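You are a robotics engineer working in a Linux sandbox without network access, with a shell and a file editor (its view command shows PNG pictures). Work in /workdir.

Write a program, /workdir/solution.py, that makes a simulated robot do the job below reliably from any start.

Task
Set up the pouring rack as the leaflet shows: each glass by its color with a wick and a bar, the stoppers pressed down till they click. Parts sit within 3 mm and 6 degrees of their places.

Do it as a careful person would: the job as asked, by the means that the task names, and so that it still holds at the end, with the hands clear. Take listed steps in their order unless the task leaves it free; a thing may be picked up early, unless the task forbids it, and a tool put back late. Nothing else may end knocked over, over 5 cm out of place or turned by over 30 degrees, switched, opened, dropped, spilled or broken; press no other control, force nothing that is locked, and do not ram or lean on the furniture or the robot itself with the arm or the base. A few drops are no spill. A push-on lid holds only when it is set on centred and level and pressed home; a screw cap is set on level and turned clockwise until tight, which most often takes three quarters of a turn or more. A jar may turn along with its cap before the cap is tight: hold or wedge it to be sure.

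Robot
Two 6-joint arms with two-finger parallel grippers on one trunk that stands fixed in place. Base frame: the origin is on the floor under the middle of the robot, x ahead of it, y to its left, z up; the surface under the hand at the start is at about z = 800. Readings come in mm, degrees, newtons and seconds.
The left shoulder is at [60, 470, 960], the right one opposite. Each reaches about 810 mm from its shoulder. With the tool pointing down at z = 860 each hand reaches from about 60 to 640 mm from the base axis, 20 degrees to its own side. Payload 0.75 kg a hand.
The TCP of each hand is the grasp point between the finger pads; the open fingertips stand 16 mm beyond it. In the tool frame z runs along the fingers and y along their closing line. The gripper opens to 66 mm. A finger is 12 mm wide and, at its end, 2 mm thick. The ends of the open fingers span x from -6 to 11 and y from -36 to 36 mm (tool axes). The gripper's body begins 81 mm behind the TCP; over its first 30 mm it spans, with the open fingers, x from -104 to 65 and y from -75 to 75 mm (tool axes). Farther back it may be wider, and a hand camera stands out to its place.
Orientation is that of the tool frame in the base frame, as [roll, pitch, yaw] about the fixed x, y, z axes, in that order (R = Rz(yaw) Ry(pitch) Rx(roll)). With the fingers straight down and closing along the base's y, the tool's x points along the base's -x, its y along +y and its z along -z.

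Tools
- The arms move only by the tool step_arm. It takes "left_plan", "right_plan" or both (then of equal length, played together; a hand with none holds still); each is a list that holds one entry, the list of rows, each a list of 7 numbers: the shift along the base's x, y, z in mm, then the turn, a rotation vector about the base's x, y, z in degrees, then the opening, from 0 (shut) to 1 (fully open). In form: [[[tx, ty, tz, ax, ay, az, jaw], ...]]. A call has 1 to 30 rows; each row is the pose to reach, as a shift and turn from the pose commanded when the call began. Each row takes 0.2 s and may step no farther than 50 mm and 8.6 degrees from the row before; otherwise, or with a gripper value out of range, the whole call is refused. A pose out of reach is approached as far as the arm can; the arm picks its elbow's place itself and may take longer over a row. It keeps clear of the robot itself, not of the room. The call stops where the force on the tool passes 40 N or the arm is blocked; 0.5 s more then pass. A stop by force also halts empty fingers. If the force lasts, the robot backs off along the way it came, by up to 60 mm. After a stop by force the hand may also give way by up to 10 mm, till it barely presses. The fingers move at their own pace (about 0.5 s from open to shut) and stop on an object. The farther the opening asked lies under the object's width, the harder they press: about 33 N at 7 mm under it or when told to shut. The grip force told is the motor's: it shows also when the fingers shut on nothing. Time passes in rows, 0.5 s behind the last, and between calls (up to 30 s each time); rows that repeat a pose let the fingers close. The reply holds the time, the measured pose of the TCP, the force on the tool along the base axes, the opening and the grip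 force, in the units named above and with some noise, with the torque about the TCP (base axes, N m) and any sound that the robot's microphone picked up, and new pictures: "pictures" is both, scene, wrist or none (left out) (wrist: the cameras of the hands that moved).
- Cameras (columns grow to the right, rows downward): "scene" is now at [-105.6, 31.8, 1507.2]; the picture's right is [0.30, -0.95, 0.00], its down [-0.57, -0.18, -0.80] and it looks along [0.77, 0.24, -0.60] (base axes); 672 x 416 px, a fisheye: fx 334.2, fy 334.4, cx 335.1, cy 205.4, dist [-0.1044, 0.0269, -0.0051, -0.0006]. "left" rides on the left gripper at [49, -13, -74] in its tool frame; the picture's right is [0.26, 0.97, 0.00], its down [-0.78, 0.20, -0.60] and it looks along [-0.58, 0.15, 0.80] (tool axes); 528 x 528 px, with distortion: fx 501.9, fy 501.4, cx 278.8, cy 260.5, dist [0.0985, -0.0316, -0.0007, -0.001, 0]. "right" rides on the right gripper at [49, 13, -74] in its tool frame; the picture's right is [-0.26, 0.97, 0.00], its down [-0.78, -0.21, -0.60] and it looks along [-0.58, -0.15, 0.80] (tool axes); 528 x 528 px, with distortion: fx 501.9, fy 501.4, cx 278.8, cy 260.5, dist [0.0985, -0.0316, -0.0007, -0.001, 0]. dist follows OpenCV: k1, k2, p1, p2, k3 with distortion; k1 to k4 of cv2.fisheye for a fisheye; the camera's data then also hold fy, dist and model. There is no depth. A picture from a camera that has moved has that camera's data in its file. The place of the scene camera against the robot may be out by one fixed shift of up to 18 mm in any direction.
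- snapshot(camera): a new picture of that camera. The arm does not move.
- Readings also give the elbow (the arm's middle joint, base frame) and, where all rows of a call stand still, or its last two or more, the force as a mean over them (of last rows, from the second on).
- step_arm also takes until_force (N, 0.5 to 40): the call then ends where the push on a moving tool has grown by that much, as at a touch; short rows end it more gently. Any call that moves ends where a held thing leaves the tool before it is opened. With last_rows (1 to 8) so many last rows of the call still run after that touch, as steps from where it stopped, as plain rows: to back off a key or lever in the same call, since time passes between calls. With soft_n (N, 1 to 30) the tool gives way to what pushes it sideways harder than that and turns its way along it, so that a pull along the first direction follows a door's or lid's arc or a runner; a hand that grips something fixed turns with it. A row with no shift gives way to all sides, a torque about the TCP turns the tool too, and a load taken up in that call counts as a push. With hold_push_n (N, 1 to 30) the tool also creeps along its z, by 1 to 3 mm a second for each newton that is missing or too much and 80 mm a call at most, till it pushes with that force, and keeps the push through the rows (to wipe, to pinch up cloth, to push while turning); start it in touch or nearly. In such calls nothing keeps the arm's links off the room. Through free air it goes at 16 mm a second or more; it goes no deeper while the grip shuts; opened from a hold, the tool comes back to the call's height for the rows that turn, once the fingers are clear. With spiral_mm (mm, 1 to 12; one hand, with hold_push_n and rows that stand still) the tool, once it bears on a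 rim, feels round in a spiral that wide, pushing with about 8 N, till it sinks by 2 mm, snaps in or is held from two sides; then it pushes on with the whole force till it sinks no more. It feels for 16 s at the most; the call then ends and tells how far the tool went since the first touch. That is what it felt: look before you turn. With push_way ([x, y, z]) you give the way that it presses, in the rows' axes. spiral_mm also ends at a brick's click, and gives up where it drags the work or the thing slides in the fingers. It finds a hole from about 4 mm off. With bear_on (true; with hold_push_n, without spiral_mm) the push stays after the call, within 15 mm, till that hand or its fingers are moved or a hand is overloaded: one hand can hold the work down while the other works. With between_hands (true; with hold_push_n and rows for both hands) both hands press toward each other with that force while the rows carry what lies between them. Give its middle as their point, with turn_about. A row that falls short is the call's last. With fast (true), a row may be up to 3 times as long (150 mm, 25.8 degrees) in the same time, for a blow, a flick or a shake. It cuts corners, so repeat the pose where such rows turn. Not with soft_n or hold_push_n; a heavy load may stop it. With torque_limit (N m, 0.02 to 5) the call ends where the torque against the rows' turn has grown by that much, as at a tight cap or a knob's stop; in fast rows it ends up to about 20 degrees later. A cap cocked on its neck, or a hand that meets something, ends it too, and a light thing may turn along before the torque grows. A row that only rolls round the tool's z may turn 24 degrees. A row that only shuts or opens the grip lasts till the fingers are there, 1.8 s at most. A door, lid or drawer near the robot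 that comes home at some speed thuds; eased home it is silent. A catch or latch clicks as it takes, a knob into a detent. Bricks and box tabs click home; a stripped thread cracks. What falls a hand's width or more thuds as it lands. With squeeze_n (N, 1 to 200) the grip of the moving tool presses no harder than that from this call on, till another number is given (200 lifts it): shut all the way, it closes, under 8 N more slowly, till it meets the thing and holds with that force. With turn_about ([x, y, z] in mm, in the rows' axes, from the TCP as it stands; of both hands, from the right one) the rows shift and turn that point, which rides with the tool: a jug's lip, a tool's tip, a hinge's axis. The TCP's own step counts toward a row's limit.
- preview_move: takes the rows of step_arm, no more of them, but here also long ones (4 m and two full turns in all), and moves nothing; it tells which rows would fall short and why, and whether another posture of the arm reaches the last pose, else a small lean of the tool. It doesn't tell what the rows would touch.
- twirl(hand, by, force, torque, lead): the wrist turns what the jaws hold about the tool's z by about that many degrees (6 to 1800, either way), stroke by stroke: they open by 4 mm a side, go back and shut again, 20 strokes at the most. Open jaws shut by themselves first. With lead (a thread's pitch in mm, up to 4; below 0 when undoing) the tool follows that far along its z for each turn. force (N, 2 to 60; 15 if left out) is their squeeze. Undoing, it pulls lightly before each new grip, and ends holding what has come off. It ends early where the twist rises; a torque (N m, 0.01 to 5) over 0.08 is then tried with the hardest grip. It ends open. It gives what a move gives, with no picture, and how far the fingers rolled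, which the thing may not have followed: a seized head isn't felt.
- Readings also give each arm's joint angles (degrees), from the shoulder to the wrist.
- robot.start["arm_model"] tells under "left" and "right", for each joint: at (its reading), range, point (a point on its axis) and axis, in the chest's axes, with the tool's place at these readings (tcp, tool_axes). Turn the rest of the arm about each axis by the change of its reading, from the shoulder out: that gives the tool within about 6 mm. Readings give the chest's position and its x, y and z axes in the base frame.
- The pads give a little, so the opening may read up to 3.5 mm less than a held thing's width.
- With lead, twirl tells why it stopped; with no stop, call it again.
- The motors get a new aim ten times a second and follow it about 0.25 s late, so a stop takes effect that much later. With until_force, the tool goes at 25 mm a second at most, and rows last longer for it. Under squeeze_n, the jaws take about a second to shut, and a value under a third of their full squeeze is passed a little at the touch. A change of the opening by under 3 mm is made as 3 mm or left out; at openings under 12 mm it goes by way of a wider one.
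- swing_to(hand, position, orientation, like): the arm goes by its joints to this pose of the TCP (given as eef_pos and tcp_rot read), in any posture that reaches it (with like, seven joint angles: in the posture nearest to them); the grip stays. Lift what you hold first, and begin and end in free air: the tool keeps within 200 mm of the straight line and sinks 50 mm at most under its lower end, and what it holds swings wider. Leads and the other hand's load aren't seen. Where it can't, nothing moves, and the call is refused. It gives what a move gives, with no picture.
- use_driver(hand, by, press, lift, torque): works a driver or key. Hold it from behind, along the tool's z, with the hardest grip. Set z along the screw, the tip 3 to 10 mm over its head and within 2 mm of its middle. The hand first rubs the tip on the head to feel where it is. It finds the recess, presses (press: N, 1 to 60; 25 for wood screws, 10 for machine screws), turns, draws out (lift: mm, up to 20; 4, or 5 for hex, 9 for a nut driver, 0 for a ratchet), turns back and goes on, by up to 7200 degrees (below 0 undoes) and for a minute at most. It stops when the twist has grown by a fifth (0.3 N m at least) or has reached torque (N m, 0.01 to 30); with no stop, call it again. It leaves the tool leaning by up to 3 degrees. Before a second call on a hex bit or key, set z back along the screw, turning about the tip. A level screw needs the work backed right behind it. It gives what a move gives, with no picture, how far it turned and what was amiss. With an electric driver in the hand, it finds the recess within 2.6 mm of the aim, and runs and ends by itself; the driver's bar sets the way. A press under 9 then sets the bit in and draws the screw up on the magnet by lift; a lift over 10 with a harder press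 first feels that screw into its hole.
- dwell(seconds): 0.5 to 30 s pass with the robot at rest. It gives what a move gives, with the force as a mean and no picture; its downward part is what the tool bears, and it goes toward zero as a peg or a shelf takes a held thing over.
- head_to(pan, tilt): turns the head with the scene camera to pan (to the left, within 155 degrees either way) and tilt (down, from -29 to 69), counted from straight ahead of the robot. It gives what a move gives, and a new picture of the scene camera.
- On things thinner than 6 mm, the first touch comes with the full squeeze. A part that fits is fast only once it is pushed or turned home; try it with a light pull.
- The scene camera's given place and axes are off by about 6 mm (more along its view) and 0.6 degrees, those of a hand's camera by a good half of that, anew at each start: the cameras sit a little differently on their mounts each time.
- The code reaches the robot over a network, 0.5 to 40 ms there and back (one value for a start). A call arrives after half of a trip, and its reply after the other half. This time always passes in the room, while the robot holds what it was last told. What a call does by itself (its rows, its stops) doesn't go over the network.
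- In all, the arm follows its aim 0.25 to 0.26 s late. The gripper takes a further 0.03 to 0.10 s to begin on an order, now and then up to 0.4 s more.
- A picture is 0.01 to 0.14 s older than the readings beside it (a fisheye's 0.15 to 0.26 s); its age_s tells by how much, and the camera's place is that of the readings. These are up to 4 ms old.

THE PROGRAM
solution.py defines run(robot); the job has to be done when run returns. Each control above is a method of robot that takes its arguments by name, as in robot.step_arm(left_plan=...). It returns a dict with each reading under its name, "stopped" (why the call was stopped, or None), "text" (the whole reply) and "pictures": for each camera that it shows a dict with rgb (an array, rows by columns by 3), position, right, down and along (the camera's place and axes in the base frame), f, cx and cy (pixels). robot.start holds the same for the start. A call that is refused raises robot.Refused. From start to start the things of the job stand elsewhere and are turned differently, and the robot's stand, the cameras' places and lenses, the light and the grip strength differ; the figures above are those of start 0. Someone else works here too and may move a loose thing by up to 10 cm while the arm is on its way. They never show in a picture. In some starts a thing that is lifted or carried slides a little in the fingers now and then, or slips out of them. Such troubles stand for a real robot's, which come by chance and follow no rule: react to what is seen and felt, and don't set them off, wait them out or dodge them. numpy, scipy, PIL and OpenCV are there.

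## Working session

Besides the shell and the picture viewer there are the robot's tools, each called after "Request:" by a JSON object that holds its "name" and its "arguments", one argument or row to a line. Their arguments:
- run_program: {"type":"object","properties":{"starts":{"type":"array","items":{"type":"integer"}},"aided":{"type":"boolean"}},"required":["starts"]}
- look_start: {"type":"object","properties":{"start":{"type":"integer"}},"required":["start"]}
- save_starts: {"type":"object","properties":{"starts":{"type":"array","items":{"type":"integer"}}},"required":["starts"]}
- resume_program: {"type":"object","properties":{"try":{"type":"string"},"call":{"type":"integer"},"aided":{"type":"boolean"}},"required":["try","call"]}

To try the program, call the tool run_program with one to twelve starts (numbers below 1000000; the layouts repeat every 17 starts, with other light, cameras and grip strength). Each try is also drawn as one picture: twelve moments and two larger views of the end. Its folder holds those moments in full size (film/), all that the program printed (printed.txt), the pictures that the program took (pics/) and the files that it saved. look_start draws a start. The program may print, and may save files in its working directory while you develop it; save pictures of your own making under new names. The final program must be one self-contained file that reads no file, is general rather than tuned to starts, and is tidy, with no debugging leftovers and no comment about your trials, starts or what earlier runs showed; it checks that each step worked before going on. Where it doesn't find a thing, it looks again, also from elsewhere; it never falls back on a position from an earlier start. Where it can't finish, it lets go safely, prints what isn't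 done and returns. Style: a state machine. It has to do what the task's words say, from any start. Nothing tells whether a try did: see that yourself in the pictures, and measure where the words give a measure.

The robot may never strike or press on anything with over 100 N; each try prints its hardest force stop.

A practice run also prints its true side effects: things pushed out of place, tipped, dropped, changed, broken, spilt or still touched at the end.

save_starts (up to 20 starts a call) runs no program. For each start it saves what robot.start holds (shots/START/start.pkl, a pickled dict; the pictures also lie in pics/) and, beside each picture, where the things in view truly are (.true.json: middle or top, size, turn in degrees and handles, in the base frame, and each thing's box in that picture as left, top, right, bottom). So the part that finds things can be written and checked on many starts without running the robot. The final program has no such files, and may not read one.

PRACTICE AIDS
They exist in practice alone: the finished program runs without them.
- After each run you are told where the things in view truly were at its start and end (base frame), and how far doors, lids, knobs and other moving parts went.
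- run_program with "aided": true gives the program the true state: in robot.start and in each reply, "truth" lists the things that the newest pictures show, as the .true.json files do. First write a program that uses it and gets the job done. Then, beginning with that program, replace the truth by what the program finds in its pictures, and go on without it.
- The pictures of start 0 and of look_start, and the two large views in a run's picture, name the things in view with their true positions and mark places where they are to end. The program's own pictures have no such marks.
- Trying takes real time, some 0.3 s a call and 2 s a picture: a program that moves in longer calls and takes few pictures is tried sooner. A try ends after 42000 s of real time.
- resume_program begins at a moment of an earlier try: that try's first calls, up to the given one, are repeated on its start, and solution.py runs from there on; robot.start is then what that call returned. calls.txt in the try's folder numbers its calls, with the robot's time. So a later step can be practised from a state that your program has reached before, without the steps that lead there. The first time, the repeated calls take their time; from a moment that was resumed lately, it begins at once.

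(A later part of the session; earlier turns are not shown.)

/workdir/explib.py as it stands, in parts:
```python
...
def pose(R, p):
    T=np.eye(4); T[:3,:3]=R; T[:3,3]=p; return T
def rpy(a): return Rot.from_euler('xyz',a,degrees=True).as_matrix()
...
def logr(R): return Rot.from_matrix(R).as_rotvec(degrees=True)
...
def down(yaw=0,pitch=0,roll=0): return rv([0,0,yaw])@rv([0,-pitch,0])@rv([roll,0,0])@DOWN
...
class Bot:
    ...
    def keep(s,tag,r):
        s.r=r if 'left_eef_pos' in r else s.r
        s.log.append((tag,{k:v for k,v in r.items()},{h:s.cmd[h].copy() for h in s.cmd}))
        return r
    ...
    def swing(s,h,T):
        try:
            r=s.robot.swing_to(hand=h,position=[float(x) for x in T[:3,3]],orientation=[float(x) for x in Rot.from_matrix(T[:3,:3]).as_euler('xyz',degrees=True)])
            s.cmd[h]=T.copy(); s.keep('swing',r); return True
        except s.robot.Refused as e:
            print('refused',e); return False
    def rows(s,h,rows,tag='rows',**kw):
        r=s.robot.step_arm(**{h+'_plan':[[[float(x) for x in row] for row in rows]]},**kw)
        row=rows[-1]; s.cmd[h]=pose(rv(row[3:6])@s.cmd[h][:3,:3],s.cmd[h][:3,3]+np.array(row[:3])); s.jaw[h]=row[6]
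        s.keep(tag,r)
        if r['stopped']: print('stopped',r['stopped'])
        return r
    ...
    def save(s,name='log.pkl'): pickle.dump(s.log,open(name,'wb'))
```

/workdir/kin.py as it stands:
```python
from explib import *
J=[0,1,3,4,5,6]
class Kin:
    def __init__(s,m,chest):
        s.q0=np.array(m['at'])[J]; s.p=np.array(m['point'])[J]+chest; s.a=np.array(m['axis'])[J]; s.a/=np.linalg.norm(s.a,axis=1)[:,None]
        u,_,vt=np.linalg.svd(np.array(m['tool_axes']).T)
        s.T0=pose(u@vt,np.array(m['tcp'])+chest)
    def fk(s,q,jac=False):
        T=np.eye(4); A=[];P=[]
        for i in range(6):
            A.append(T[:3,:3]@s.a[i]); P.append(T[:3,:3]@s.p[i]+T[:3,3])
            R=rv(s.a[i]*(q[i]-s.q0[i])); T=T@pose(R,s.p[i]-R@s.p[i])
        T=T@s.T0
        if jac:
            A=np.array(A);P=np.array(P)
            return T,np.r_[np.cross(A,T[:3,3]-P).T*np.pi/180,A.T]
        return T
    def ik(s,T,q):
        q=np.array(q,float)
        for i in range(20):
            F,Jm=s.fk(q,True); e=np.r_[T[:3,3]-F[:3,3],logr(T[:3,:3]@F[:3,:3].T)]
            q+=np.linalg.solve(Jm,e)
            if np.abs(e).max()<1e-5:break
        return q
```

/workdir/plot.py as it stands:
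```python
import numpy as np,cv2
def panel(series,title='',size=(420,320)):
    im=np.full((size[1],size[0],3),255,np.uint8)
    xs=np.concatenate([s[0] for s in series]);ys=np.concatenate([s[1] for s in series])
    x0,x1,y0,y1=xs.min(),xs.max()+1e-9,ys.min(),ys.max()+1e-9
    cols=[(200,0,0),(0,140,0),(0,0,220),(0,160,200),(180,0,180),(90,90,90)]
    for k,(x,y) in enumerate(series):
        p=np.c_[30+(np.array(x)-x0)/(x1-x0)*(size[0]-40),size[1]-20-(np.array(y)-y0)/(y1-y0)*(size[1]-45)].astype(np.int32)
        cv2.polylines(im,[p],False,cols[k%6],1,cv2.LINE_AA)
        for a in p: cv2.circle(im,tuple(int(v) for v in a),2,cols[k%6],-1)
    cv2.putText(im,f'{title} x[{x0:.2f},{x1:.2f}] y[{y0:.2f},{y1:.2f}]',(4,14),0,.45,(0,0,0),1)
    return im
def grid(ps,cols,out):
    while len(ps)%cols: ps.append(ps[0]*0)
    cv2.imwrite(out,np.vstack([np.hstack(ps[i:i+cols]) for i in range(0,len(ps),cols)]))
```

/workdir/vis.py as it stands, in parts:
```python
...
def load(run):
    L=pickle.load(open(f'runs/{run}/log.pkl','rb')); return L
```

Request:
{"name": "run_program", "arguments": {
  "starts": [15],
  "aided": true
}}

```text
start 15: the program ran to its end; ended at 322 s after 426 calls; force stops 0; side effects: none; picture: runs/007_start15/film.png
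truly, at the start (base frame, mm): pouring rack middle [430.0, -30.0, 814.0], turned -90.0 degrees; pink votive glass middle [492.0, 130.0, 841.0], turned -155.0 degrees; votive wick middle [361.0, 388.0, 857.0], turned -90.0 degrees; wick bar middle [482.0, -170.0, 811.0], turned 144.0 degrees; teal votive glass middle [456.0, 389.0, 841.0], turned -90.0 degrees; votive wick middle [362.0, 310.0, 857.0], turned -90.0 degrees; wick bar middle [475.0, -255.0, 814.0], turned 0.0 degrees; yellow votive glass middle [509.0, 239.0, 841.0], turned 6.0 degrees; votive wick middle [363.0, 232.0, 857.0], turned -90.0 degrees; wick bar middle [509.0, -323.0, 814.0], turned -149.0 degrees; purple votive glass middle [430.0, 263.0, 841.0], turned 2.0 degrees; votive wick middle [363.0, 154.0, 857.0], turned -90.0 degrees; wick bar middle [475.0, -375.0, 814.0], turned 0.0 degrees; scent marker middle [409.0, -182.0, 857.0], turned -36.0 degrees; wick stopper middle [402.0, -230.0, 815.0], turned -67.0 degrees; wick stopper middle [317.0, -333.0, 807.0], turned -90.0 degrees
truly, at the end (base frame, mm): pouring rack middle [430.0, -30.0, 814.0], turned -90.0 degrees; pink votive glass middle [492.0, 130.0, 841.0], turned -155.0 degrees; votive wick middle [361.0, 388.0, 857.0], turned -90.0 degrees; wick bar middle [482.0, -170.0, 811.0], turned 144.0 degrees; teal votive glass middle [456.0, 389.0, 841.0], turned -90.0 degrees; votive wick middle [362.0, 310.0, 857.0], turned -90.0 degrees; wick bar middle [475.0, -255.0, 814.0], turned 0.0 degrees; yellow votive glass middle [509.0, 239.0, 841.0], turned 6.0 degrees; votive wick middle [363.0, 232.0, 857.0], turned -90.0 degrees; wick bar middle [509.0, -323.0, 814.0], turned -149.0 degrees; purple votive glass middle [430.0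, 263.0, 841.0], turned 2.0 degrees; votive wick middle [363.0, 154.0, 857.0], turned -90.0 degrees; wick bar middle [475.0, -375.0, 814.0], turned 0.0 degrees; scent marker middle [409.0, -182.0, 857.0], turned -36.0 degrees; open ink pad middle [605.0, 10.0, 807.0], turned -90.0 degrees; self-inking stamp middle [600.0, 120.0, 835.0], turned -90.0 degrees
```

```bash
cd /workdir; cat > tmp/an3.py <<'EOF'
import sys; sys.path.insert(0,'.')
from vis import *
from plot import *
np.set_printoptions(suppress=True,linewidth=200,precision=2)
L=load('007_start15'); st=L[0][1]; h='right'
K=Kin(st['arm_model'][h],np.array([0,0,960.]))
def qof(r):
    q=np.array(r[h+'_joint angles'])[J]; T=pose(rpy(r[h+'_tcp_rot']),r[h+'_eef_pos'])
    F,Jm=K.fk(q,True); e=np.r_[T[:3,3]-F[:3,3],logr(T[:3,:3]@F[:3,:3].T)]
    A=np.r_[Jm/np.r_[[.15]*3,[.04]*3][:,None],np.eye(6)/.035]
    return q+np.linalg.lstsq(A,np.r_[e/np.r_[[.15]*3,[.04]*3],np.zeros(6)],rcond=None)[0],Jm
ps=[];ps2=[]
for j in range(6):
    S=[r for t,r,c in L if t==f'j{j}']
    A=np.array([r['aim'] for r in S]); Q=np.array([qof(r)[0] for r in S]); a0=A[-1]
    tau=np.array([qof(r)[1].T@np.r_[np.array(r[h+'_wrist_force'])*180/np.pi/1000,r[h+'_wrist_torque']] for r in S])
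    ps.append(panel([(A[:,j]-a0[j],Q[:,k]-a0[k]) for k in range(6)],f'j{j}'))
    ps2.append(panel([(A[:,j]-Q[:,j],tau[:,j])],f'tau j{j}'))
    print(j,a0,np.polyfit(A[:,j]-Q[:,j],tau[:,j],1))
grid(ps+ps2,3,'tmp/a.png')
for t,r,c in L[-24:]: print(t,r[h+'_eef_pos'],r[h+'_tcp_rot'],qof(r)[0]-r['aim'] if 'aim' in r else '')
EOF
python3 tmp/an3.py
```

```text
0 [ 47.4   33.3   65.34  13.7   54.14 -28.  ] [-0.57 -0.04]
1 [ 47.4   33.3   65.34  13.7   54.14 -28.  ] [-0.65 -0.58]
2 [ 47.4   33.3   65.34  13.7   54.14 -28.  ] [-1.05 -0.34]
3 [ 47.4   33.3   65.34  13.7   54.14 -28.  ] [-0.08 -0.01]
4 [ 47.4   33.3   65.34  13.7   54.14 -28.  ] [-1.54 -0.14]
5 [ 47.4   33.3   65.34  13.7   54.14 -28.  ] [-0.12 -0.01]
big [448.1, -13.0, 941.3] [179.4, 27.4, -111.8] [-0.03  1.12  0.84  0.34  0.18 -0.3 ]
dw [449.2, -13.1, 941.4] [179.8, 27.5, -111.7] 
dw [449.2, -13.1, 941.4] [179.8, 27.5, -111.7] 
dw [449.3, -13.1, 941.4] [179.8, 27.5, -111.7] 
big [438.8, -4.8, 941.7] [178.9, 27.7, -111.1] [-0.41  1.84 -0.2  -0.33  0.45  0.02]
dw [438.1, -3.8, 942.1] [178.9, 27.8, -111.0] 
dw [438.0, -3.8, 942.1] [178.9, 27.8, -111.0] 
dw [437.9, -3.8, 942.0] [178.9, 27.8, -111.0] 
big [443.8, -4.9, 941.0] [178.2, 28.7, -112.4] [ 0.18  0.6   0.3  -0.04  0.26 -0.17]
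dw [444.1, -5.2, 940.5] [178.1, 28.6, -112.5] 
dw [444.2, -5.4, 940.3] [178.1, 28.6, -112.5] 
dw [444.2, -5.4, 940.1] [178.1, 28.6, -112.6] 
big [440.6, -8.2, 939.2] [177.7, 27.4, -112.0] [-0.02  2.5  -0.16 -0.15 -0.02  0.27]
dw [440.5, -8.3, 939.5] [177.7, 27.4, -112.0] 
dw [440.4, -8.4, 939.6] [177.7, 27.4, -111.9] 
dw [440.4, -8.4, 939.7] [177.7, 27.4, -111.9] 
big [440.3, -8.8, 943.4] [178.2, 27.7, -111.4] [-0.21  2.19  0.49  0.02  0.17  0.46]
dw [440.3, -8.7, 943.8] [178.4, 27.7, -110.9] 
dw [440.3, -8.5, 944.1] [178.4, 27.7, -110.9] 
dw [440.3, -8.5, 944.4] [178.4, 27.8, -110.9] 
big [442.6, -5.6, 943.9] [178.3, 28.7, -111.7] [-0.05  0.71  0.05 -0.27  0.76 -0.12]
dw [442.7, -5.7, 943.3] [178.3, 28.6, -111.7] 
dw [442.7, -5.7, 943.2] [178.3, 28.6, -111.7] 
dw [442.7, -5.7, 943.1] [178.3, 28.6, -111.7] 
```

View /workdir/tmp/a.png

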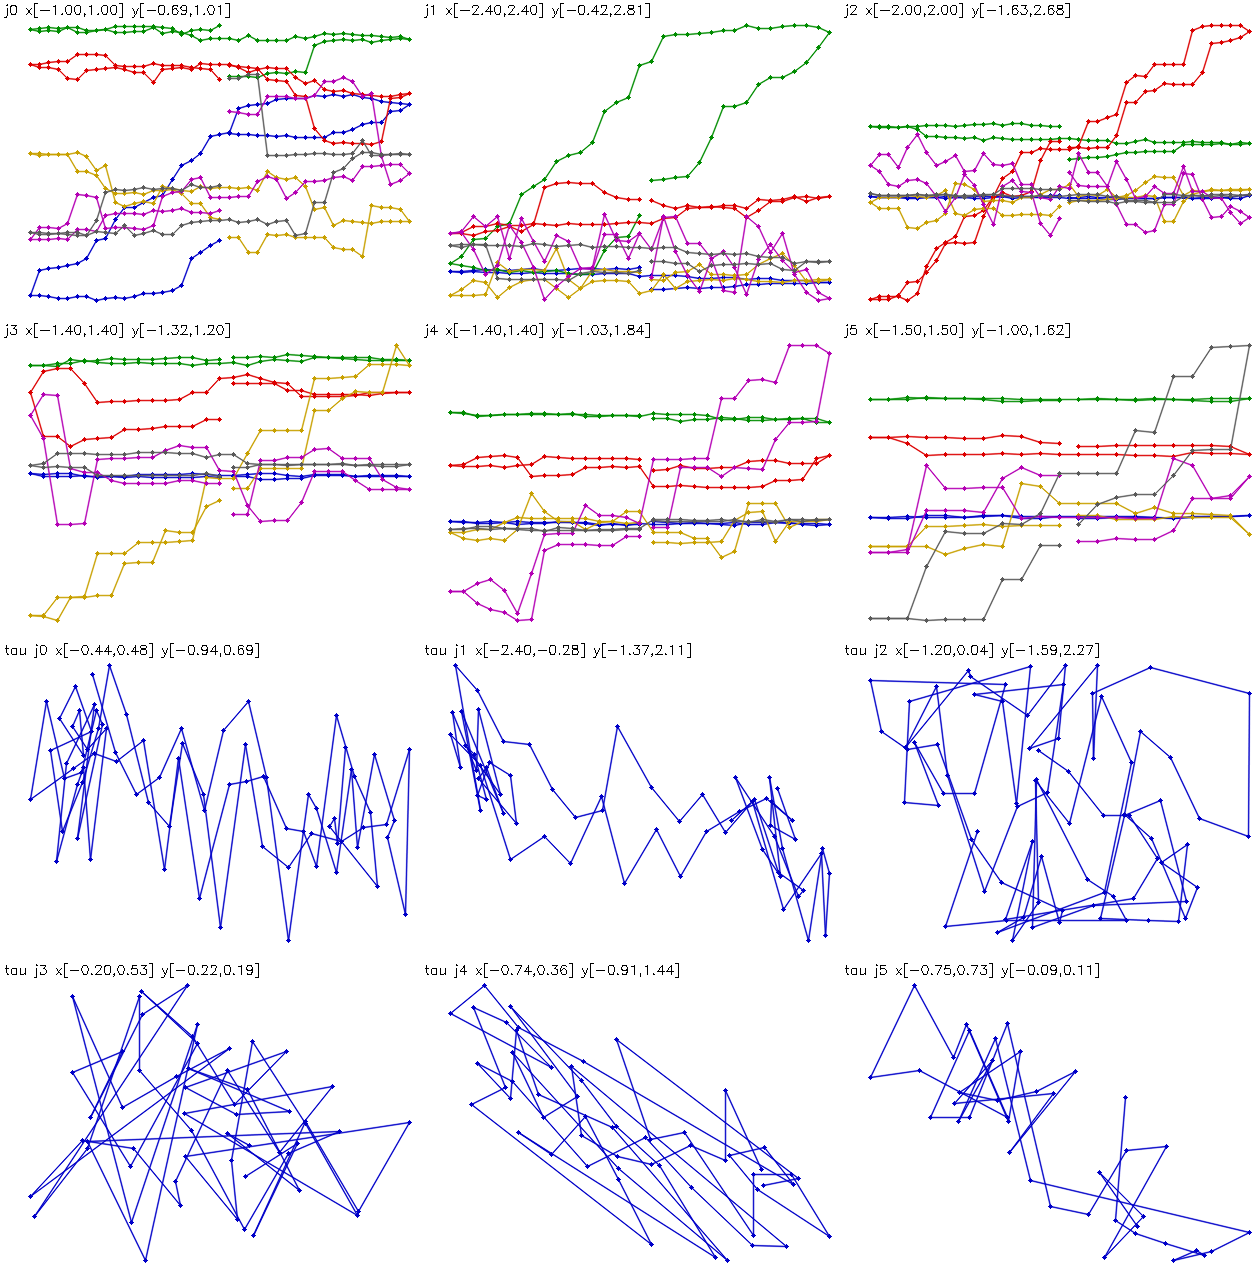

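```bash
cd /workdir; cat >> tmp/an3.py <<'EOF'
print()
for j,rg in ((4,slice(0,34)),(1,slice(16,36)),(2,slice(20,44))):
    for r in [r for t,r,c in L if t==f'j{j}'][rg]:
        T=K.fk(r['aim']); q=qof(r)[0]
        print(j,(r['aim']-a0)[j].round(2),q-a0,np.array(r[h+'_eef_pos'])-T[:3,3],r[h+'_wrist_force'],r[h+'_wrist_torque'])
print(qof(r)[1])
EOF
python3 tmp/an3.py | tail -n +32
```

```text
4 0.1 [-0.01  1.07  0.53 -0.22 -0.07  0.  ] [ -0.56  -1.71 -14.65] [0.7, 1.1, 0.4] [-0.04, -0.05, -0.02]
4 0.2 [-0.01  1.07  0.54 -0.22 -0.07  0.  ] [ -0.31  -1.61 -14.59] [0.1, 1.5, 0.0] [0.0, -0.02, -0.04]
4 0.3 [-0.02  1.04  0.58 -0.23  0.56  0.  ] [ -1.57  -2.81 -15.34] [-3.8, -3.6, -0.7] [0.03, -0.02, 0.02]
4 0.4 [-0.02  1.07  0.55 -0.23  0.56 -0.  ] [ -1.32  -2.62 -15.19] [0.3, -1.3, 0.1] [0.02, 0.04, 0.03]
4 0.5 [-0.02  1.07  0.55 -0.23  0.56 -0.  ] [ -1.07  -2.42 -15.04] [-1.0, -0.4, 0.5] [-0.01, 0.04, 0.02]
4 0.6 [-0.02  1.08  0.56 -0.22  0.46 -0.01] [ -0.63  -2.13 -14.99] [2.6, 3.1, 0.5] [-0.05, 0.04, 0.02]
4 0.7 [-0.02  1.08  0.56  0.01  0.56  0.02] [ -1.18  -1.63 -14.84] [0.7, 0.5, -0.2] [0.0, -0.03, -0.06]
4 0.8 [-0.04  1.05  0.63  0.09  0.55 -0.02] [ -0.94  -1.53 -14.69] [0.6, 0.6, -0.3] [0.01, -0.05, -0.03]
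4 0.9 [-0.03  1.06  0.63  0.1   0.54  0.02] [ -0.79  -1.24 -14.64] [2.3, 2.6, 0.8] [0.0, -0.02, -0.02]
4 1.0 [-0.02  1.06  0.64 -0.21  0.85 -0.01] [ -0.85  -2.24 -15.19] [0.6, 0.6, 0.9] [0.07, -0.04, -0.02]
4 1.1 [-0.02  1.07  0.61 -0.01  1.03  0.02] [ -1.2   -1.74 -15.04] [0.4, -0.6, -0.6] [0.03, -0.05, -0.07]
4 1.2 [-0.02  1.07  0.61 -0.01  1.03  0.02] [ -0.95  -1.54 -14.89] [-0.3, -0.8, 0.1] [0.04, -0.06, -0.02]
4 1.3 [-0.03  1.07  0.61  0.02  1.05  0.01] [ -0.71  -1.34 -14.74] [1.7, 0.7, -0.3] [-0.02, 0.04, -0.01]
4 1.4 [-0.03  1.03  0.68  0.01  1.76  0.01] [ -2.56  -3.05 -15.8 ] [-2.7, -2.8, -1.3] [0.03, 0.0, -0.01]
4 1.3 [-0.04  1.03  0.66 -0.    1.84  0.02] [ -2.71  -3.34 -15.94] [-4.5, -3.6, -1.1] [0.08, -0.02, 0.0]
4 1.2 [-0.03  1.07  0.44 -0.01  1.84 -0.  ] [ -2.55  -2.94 -14.99] [-4.9, -5.4, -2.1] [0.05, -0.02, 0.01]
4 1.1 [-0.02  1.06  0.42 -0.06  1.84  0.02] [ -2.7   -3.04 -14.94] [-4.8, -4.2, -1.0] [0.03, -0.03, -0.04]
4 1.0 [-0.02  1.06  0.42  0.18  1.45 -0.01] [ -2.45  -1.94 -14.39] [-2.9, -2.1, -0.3] [-0.06, 0.03, -0.03]
4 0.9 [-0.02  1.09  0.37  0.18  1.48 -0.01] [ -2.69  -2.14 -14.44] [-4.2, -4.6, -0.7] [0.03, -0.05, -0.04]
4 0.8 [-0.02  1.09  0.35  0.18  1.47 -0.01] [ -2.84  -2.23 -14.49] [-5.3, -3.6, -1.2] [-0.01, -0.02, -0.04]
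4 0.7 [-0.04  1.07  0.35 -0.32  1.28 -0.01] [ -1.38  -3.23 -14.44] [-2.2, -1.7, -0.2] [0.0, 0.05, 0.02]
4 0.6 [-0.03  1.06  0.35 -0.38  1.28  0.01] [ -1.63  -3.43 -14.59] [-0.5, -2.1, -0.6] [-0.03, 0.04, 0.04]
4 0.5 [-0.02  1.11  0.35 -0.19  0.66  0.  ] [ -0.77  -1.92 -14.34] [2.9, 2.6, 1.5] [-0.05, 0.03, -0.01]
4 0.4 [-0.02  1.12  0.36 -0.19  0.65  0.  ] [ -1.12  -2.12 -14.69] [0.8, 0.9, 0.3] [-0.05, -0.01, -0.02]
4 0.3 [-0.03  1.12  0.37 -0.12  0.65  0.02] [ -1.47  -2.31 -14.84] [-1.6, -1.4, 0.5] [-0.02, -0.04, -0.07]
4 0.2 [-0.03  1.12  0.36 -0.12  0.65  0.02] [ -1.61  -2.41 -14.89] [0.2, -0.4, 1.1] [-0.05, 0.04, 0.03]
4 0.1 [-0.03  1.12  0.36 -0.12  0.64  0.02] [ -1.86  -2.61 -15.15] [-0.3, -1.0, -0.1] [-0.01, 0.01, 0.03]
4 0.0 [-0.03  1.09  0.57  0.1  -0.03 -0.07] [ -1.5  -1.7 -15.2] [3.2, 3.6, 1.4] [-0.04, 0.09, 0.02]
4 -0.1 [-0.04  1.1   0.56  0.1   0.04 -0.08] [ -1.74  -2.09 -15.55] [0.3, -0.4, 0.4] [0.07, -0.02, -0.02]
4 -0.2 [-0.03  1.1   0.57 -0.01  0.06 -0.08] [ -1.99  -2.49 -15.81] [-0.3, -1.5, -0.6] [0.03, -0.01, -0.01]
4 -0.3 [-0.04  1.1   0.56 -0.01  0.06 -0.09] [ -2.03  -2.78 -15.86] [-2.6, -2.6, -0.6] [0.08, -0.04, -0.01]
4 -0.4 [-0.03  1.09  0.56 -0.09  0.16 -0.1 ] [ -2.48  -3.18 -16.12] [-4.2, -5.4, -1.5] [0.07, -0.03, -0.01]
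4 -0.5 [-0.01  1.12  0.49 -0.   -0.13 -0.07] [ -2.22  -2.27 -15.68] [-1.7, -2.0, -0.2] [-0.02, -0.01, -0.01]
4 -0.6 [-0.    1.12  0.48 -0.   -0.13 -0.07] [ -2.47  -2.36 -15.73] [-1.1, -1.1, 0.0] [-0.05, -0.01, 0.01]
1 2.25 [-0.22  2.79  0.77 -0.18 -0.42  0.03] [  0.81  -3.56 -10.22] [0.1, -0.9, 1.7] [-0.02, 0.01, 0.02]
1 2.1 [-0.2   2.81  0.79 -0.19 -0.34  0.04] [  0.27  -3.7  -12.4 ] [-2.6, -2.9, -0.6] [0.06, -0.09, 0.0]
1 1.95 [-0.19  2.81  0.79 -0.2  -0.12  0.  ] [ -0.26  -4.14 -14.18] [-1.0, -2.7, 0.0] [0.06, -0.08, 0.01]
1 1.8 [-0.2   2.79  0.74 -0.22  0.36  0.07] [ -1.1   -4.98 -15.85] [-2.4, -4.1, -0.6] [0.03, -0.03, 0.07]
1 1.65 [-0.17  2.77  0.74 -0.2   0.14  0.08] [ -0.93  -4.42 -16.93] [0.1, -0.3, -0.1] [-0.07, 0.02, 0.04]
1 1.5 [-0.17  2.78  0.63 -0.2   0.44  0.09] [ -1.46  -4.65 -18.31] [-3.7, -5.1, -0.7] [0.05, -0.05, 0.02]
1 1.35 [-0.19  2.81  0.55 -0.18  0.56  0.12] [ -1.39  -4.68 -19.89] [-2.3, -3.0, -2.1] [0.05, -0.02, 0.04]
1 1.2 [-0.16  2.75  0.66 -0.18 -0.34  0.12] [  0.09  -3.2  -20.27] [5.2, 5.6, -0.8] [-0.04, 0.02, -0.01]
1 1.05 [-0.15  2.75  0.67 -0.19 -0.31  0.12] [ -0.03  -3.23 -21.85] [3.5, 4.1, -0.7] [0.05, -0.03, -0.01]
1 0.9 [-0.17  2.73  0.68 -0.18  0.07  0.12] [ -0.75  -4.05 -23.93] [2.4, 0.3, -1.2] [0.09, -0.09, -0.01]
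1 0.75 [-0.17  2.71  0.67 -0.19  0.24  0.13] [ -1.27  -4.36 -25.5 ] [1.0, 1.1, -2.0] [0.03, -0.02, 0.0]
1 0.6 [-0.15  2.7   0.65 -0.21  0.24  0.14] [ -1.18  -4.28 -26.88] [2.2, 2.3, -2.1] [0.0, -0.01, 0.02]
1 0.45 [-0.13  2.7   0.55 -0.29  0.55  0.2 ] [ -1.59  -4.69 -28.16] [-0.7, -1.3, -3.0] [0.07, 0.0, -0.02]
1 0.3 [-0.14  2.68  0.54 -0.12  0.55  0.19] [ -1.89  -4.39 -29.34] [0.2, -0.9, -3.5] [-0.04, -0.04, 0.02]
1 0.15 [-0.14  2.38  0.48 -0.31  0.17  0.19] [ -0.4   -3.9  -27.12] [3.8, 3.1, -0.6] [-0.02, 0.05, 0.03]
1 0.0 [-0.14  2.34  0.49 -0.35  0.37  0.2 ] [ -0.7  -4.2 -28.6] [2.0, 0.3, -2.7] [0.03, -0.05, 0.04]
1 -0.15 [-0.12  1.95  0.49 -0.21  0.27  0.2 ] [ -0.8   -3.4  -25.98] [4.8, 4.2, -0.5] [-0.06, 0.06, 0.03]
1 -0.3 [-0.11  1.9   0.48 -0.19  0.27  0.2 ] [ -0.99  -3.39 -26.86] [3.0, 3.4, -1.6] [-0.01, -0.07, 0.0]
1 -0.45 [-0.11  1.79  0.47 -0.19  0.58  0.21] [ -1.59  -3.89 -27.64] [2.5, 2.2, -1.4] [0.04, -0.09, -0.01]
1 -0.6 [-0.12  1.43  0.47 -0.21 -0.05  0.2 ] [  0.22  -2.58 -24.62] [5.6, 5.8, -0.3] [-0.06, 0.04, 0.04]
2 1.9 [ 0.    0.81  2.67  0.1  -0.44  0.01] [ -1.46  -1.42 -12.83] [0.6, 1.4, 1.3] [-0.04, 0.04, -0.02]
2 1.8 [-0.03  0.81  2.67  0.1  -0.26 -0.01] [ -1.84  -2.42 -13.8 ] [-0.6, -0.2, 0.6] [0.04, -0.08, 0.0]
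2 1.7 [-0.03  0.84  2.68  0.09 -0.04 -0.  ] [ -2.61  -3.11 -15.06] [-2.8, -3.2, -0.4] [0.03, 0.0, 0.0]
2 1.6 [-0.04  0.83  2.67  0.09 -0.03 -0.  ] [ -2.78  -3.51 -15.63] [-2.5, -3.5, -0.1] [-0.02, 0.01, -0.03]
2 1.5 [-0.05  0.83  2.66  0.07  0.06  0.  ] [ -3.15  -3.9  -16.3 ] [-3.1, -4.0, -0.5] [0.08, -0.01, -0.06]
2 1.4 [-0.04  0.85  2.6   0.09  0.06  0.  ] [ -3.42  -4.09 -16.87] [-4.2, -4.5, -1.7] [0.08, -0.01, -0.03]
2 1.3 [-0.03  0.84  2.06 -0.    0.46 -0.01] [ -2.88  -3.49 -14.44] [-5.0, -5.0, -1.0] [0.05, -0.03, 0.0]
2 1.2 [-0.03  0.83  2.06  0.28  0.04 -0.1 ] [ -2.75  -2.38 -14.31] [-0.5, -1.1, -0.4] [-0.02, 0.04, -0.08]
2 1.1 [-0.03  0.83  2.06  0.28  0.04 -0.1 ] [ -3.02  -2.67 -14.98] [-1.1, -0.9, -0.4] [0.0, -0.03, -0.05]
2 1.0 [-0.04  0.83  2.05  0.3   0.15 -0.1 ] [ -3.48  -3.16 -15.75] [-1.4, -2.2, -1.7] [0.03, -0.07, 0.01]
2 0.9 [-0.04  0.88  1.88  0.21 -0.01 -0.07] [ -2.85  -2.94 -15.42] [0.5, 0.0, -0.7] [-0.07, 0.1, 0.0]
2 0.8 [-0.04  0.85  1.88  0.08 -0.04 -0.08] [ -2.71  -3.33 -15.99] [-0.6, -1.9, 0.0] [0.08, -0.04, 0.04]
2 0.7 [-0.03  0.82  1.77  0.    0.25 -0.08] [ -3.38  -3.92 -16.07] [-3.7, -4.3, -1.2] [0.02, -0.02, 0.02]
2 0.6 [-0.02  0.82  1.28 -0.03  0.54 -0.01] [ -3.04  -3.4  -14.04] [-4.3, -5.9, -1.7] [0.06, -0.06, -0.01]
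2 0.5 [-0.02  0.86  1.22  0.1   0.14 -0.01] [ -2.3   -2.39 -13.92] [-0.7, -1.5, 0.2] [-0.02, 0.02, -0.02]
2 0.4 [-0.02  0.87  1.17  0.01  0.37  0.02] [ -2.96  -3.27 -14.69] [-4.4, -5.0, -0.7] [0.04, -0.04, 0.03]
2 0.3 [-0.02  0.87  1.16  0.01  0.37  0.02] [ -3.22  -3.46 -15.27] [-4.8, -4.7, -1.0] [0.06, -0.07, 0.02]
2 0.2 [-0.03  0.88  0.77 -0.01  0.66  0.02] [ -2.98  -3.34 -14.04] [-5.3, -5.8, -0.7] [0.07, -0.04, -0.01]
2 0.1 [-0.04  0.89  0.72  0.18  0.11  0.  ] [ -1.84  -1.92 -13.62] [-1.8, -1.9, 0.3] [0.01, 0.01, -0.01]
2 0.0 [-0.03  0.9   0.72  0.1   0.14 -0.01] [ -2.   -2.3 -14.4] [-0.4, -1.1, -0.1] [0.03, 0.03, 0.04]
2 -0.1 [-0.03  0.89  0.72  0.1  -0.06 -0.01] [ -1.86  -2.28 -14.68] [1.2, 1.5, 1.4] [-0.01, 0.09, 0.04]
2 -0.2 [-0.02  0.89  0.74  0.02 -0.03  0.01] [ -2.21  -2.76 -15.56] [-2.1, -1.2, -0.7] [0.07, -0.04, -0.02]
2 -0.3 [-0.03  0.89  0.68 -0.03  0.17 -0.01] [ -2.77  -3.64 -16.24] [-3.8, -5.1, -1.5] [0.06, -0.01, -0.01]
2 -0.4 [-0.03  0.89  0.68 -0.03  0.17 -0.01] [ -3.02  -3.91 -16.92] [-2.4, -2.9, -0.7] [0.03, 0.01, -0.01]
[[ -8.16  -0.17  -2.7   -1.94  -2.48   0.  ]
 [  6.59  -0.18  -2.94   1.95  -1.98   0.  ]
 [  0.   -10.47  -6.67   0.66  -1.45   0.  ]
 [  0.    -0.74  -0.74   0.67  -0.69   0.15]
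 [  0.     0.68   0.68   0.72   0.69   0.45]
 [  1.     0.     0.    -0.18   0.23  -0.88]]
```

```bash
cd /workdir; cat > exp.py <<'EOF'
def run(robot):
    b=Bot(robot)
    try: go(robot,b)
    finally: b.save()
def go(robot,b):
    b.swing('left',pose(down(),[230,400,1100]))
    h='right'
    b.swing(h,pose(down(0,20),[560,-470,1130]) if 0 else pose(down(90,20),[60,60,1100]) if 0 else pose(down(70,30),[440,0,960]))
    b.keep('dw',robot.dwell(seconds=3))
    for ax in (0,2,3,4):
        st=.2 if ax<3 else .07
        for sg,n in ((1,22),(-1,22)):
            for i in range(n):
                d=np.zeros(6); d[ax]=sg*st
                b.rows(h,[list(d)+[1]],tag=f'a{ax}'); b.log[-1][1].pop('truth',None)
    for i in range(8): b.rows(h,[[0]*6+[1]],tag='zero')
    for i in range(8): b.rows(h,[[0,0,0,0,0,2,1],[0]*6+[1]],tag='wiggle')
    for i in range(8): b.rows(h,[[0,0,3,0,0,0,1],[0]*6+[1]],tag='wigglez')
EOF
(cat explib.py; tail -n +2 kin.py; cat exp.py) > solution.py
```

```text
(no output)
```

Request:
{"name": "run_program", "arguments": {
  "starts": [15],
  "aided": true
}}

```text
start 15: the program ran to its end; ended at 155 s after 203 calls; force stops 0; side effects: none; picture: runs/008_start15/film.png
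truly, at the start (base frame, mm): pouring rack middle [430.0, -30.0, 814.0], turned -90.0 degrees; pink votive glass middle [492.0, 130.0, 841.0], turned -155.0 degrees; votive wick middle [361.0, 388.0, 857.0], turned -90.0 degrees; wick bar middle [482.0, -170.0, 811.0], turned 144.0 degrees; teal votive glass middle [456.0, 389.0, 841.0], turned -90.0 degrees; votive wick middle [362.0, 310.0, 857.0], turned -90.0 degrees; wick bar middle [475.0, -255.0, 814.0], turned 0.0 degrees; yellow votive glass middle [509.0, 239.0, 841.0], turned 6.0 degrees; votive wick middle [363.0, 232.0, 857.0], turned -90.0 degrees; wick bar middle [509.0, -323.0, 814.0], turned -149.0 degrees; purple votive glass middle [430.0, 263.0, 841.0], turned 2.0 degrees; votive wick middle [363.0, 154.0, 857.0], turned -90.0 degrees; wick bar middle [475.0, -375.0, 814.0], turned 0.0 degrees; scent marker middle [409.0, -182.0, 857.0], turned -36.0 degrees; wick stopper middle [402.0, -230.0, 815.0], turned -67.0 degrees; wick stopper middle [317.0, -333.0, 807.0], turned -90.0 degrees
truly, at the end (base frame, mm): pouring rack middle [430.0, -30.0, 814.0], turned -90.0 degrees; pink votive glass middle [492.0, 130.0, 841.0], turned -155.0 degrees; votive wick middle [361.0, 388.0, 857.0], turned -90.0 degrees; wick bar middle [482.0, -170.0, 811.0], turned 144.0 degrees; teal votive glass middle [456.0, 389.0, 841.0], turned -90.0 degrees; votive wick middle [362.0, 310.0, 857.0], turned -90.0 degrees; wick bar middle [475.0, -255.0, 814.0], turned 0.0 degrees; yellow votive glass middle [509.0, 239.0, 841.0], turned 6.0 degrees; votive wick middle [363.0, 232.0, 857.0], turned -90.0 degrees; wick bar middle [509.0, -323.0, 814.0], turned -149.0 degrees; purple votive glass middle [430.0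, 263.0, 841.0], turned 2.0 degrees; votive wick middle [363.0, 154.0, 857.0], turned -90.0 degrees; wick bar middle [475.0, -375.0, 814.0], turned 0.0 degrees; scent marker middle [409.0, -182.0, 857.0], turned -36.0 degrees; open ink pad middle [605.0, 10.0, 807.0], turned -90.0 degrees; self-inking stamp middle [600.0, 120.0, 835.0], turned -90.0 degrees
```

```bash
cd /workdir; cat > tmp/an4.py <<'EOF'
import sys; sys.path.insert(0,'.')
from vis import *
from plot import *
np.set_printoptions(suppress=True,linewidth=200,precision=2)
L=load('008_start15'); st=L[0][1]; h='right'
K=Kin(st['arm_model'][h],np.array([0,0,960.]))
def qof(r):
    q=np.array(r[h+'_joint angles'])[J]; T=pose(rpy(r[h+'_tcp_rot']),r[h+'_eef_pos'])
    F,Jm=K.fk(q,True); e=np.r_[T[:3,3]-F[:3,3],logr(T[:3,:3]@F[:3,:3].T)]
    A=np.r_[Jm/np.r_[[.15]*3,[.04]*3][:,None],np.eye(6)/.035]
    return q+np.linalg.lstsq(A,np.r_[e/np.r_[[.15]*3,[.04]*3],np.zeros(6)],rcond=None)[0],Jm
ps=[]
for ax in ('a0','a2','a3','a4','zw'):
    S=[(r,c[h]) for t,r,c in L if t==ax or (ax=='zw' and t in('zero','wiggle','wigglez'))]
    Q=np.array([qof(r)[0] for r,c in S]); P=np.array([r[h+'_eef_pos'] for r,c in S]); F=np.array([r[h+'_wrist_force'] for r,c in S]); n=np.arange(len(S))
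    ps+=[panel([(n,Q[:,k]-Q[0,k]) for k in range(6)],ax+' q',(500,250)),panel([(n,P[:,k]-P[0,k]) for k in range(3)],'pos',(500,250)),panel([(n,F[:,k]) for k in range(3)],'F',(500,250))]
grid(ps,3,'tmp/a.png')
EOF
python3 tmp/an4.py
```

```text
(no output)
```

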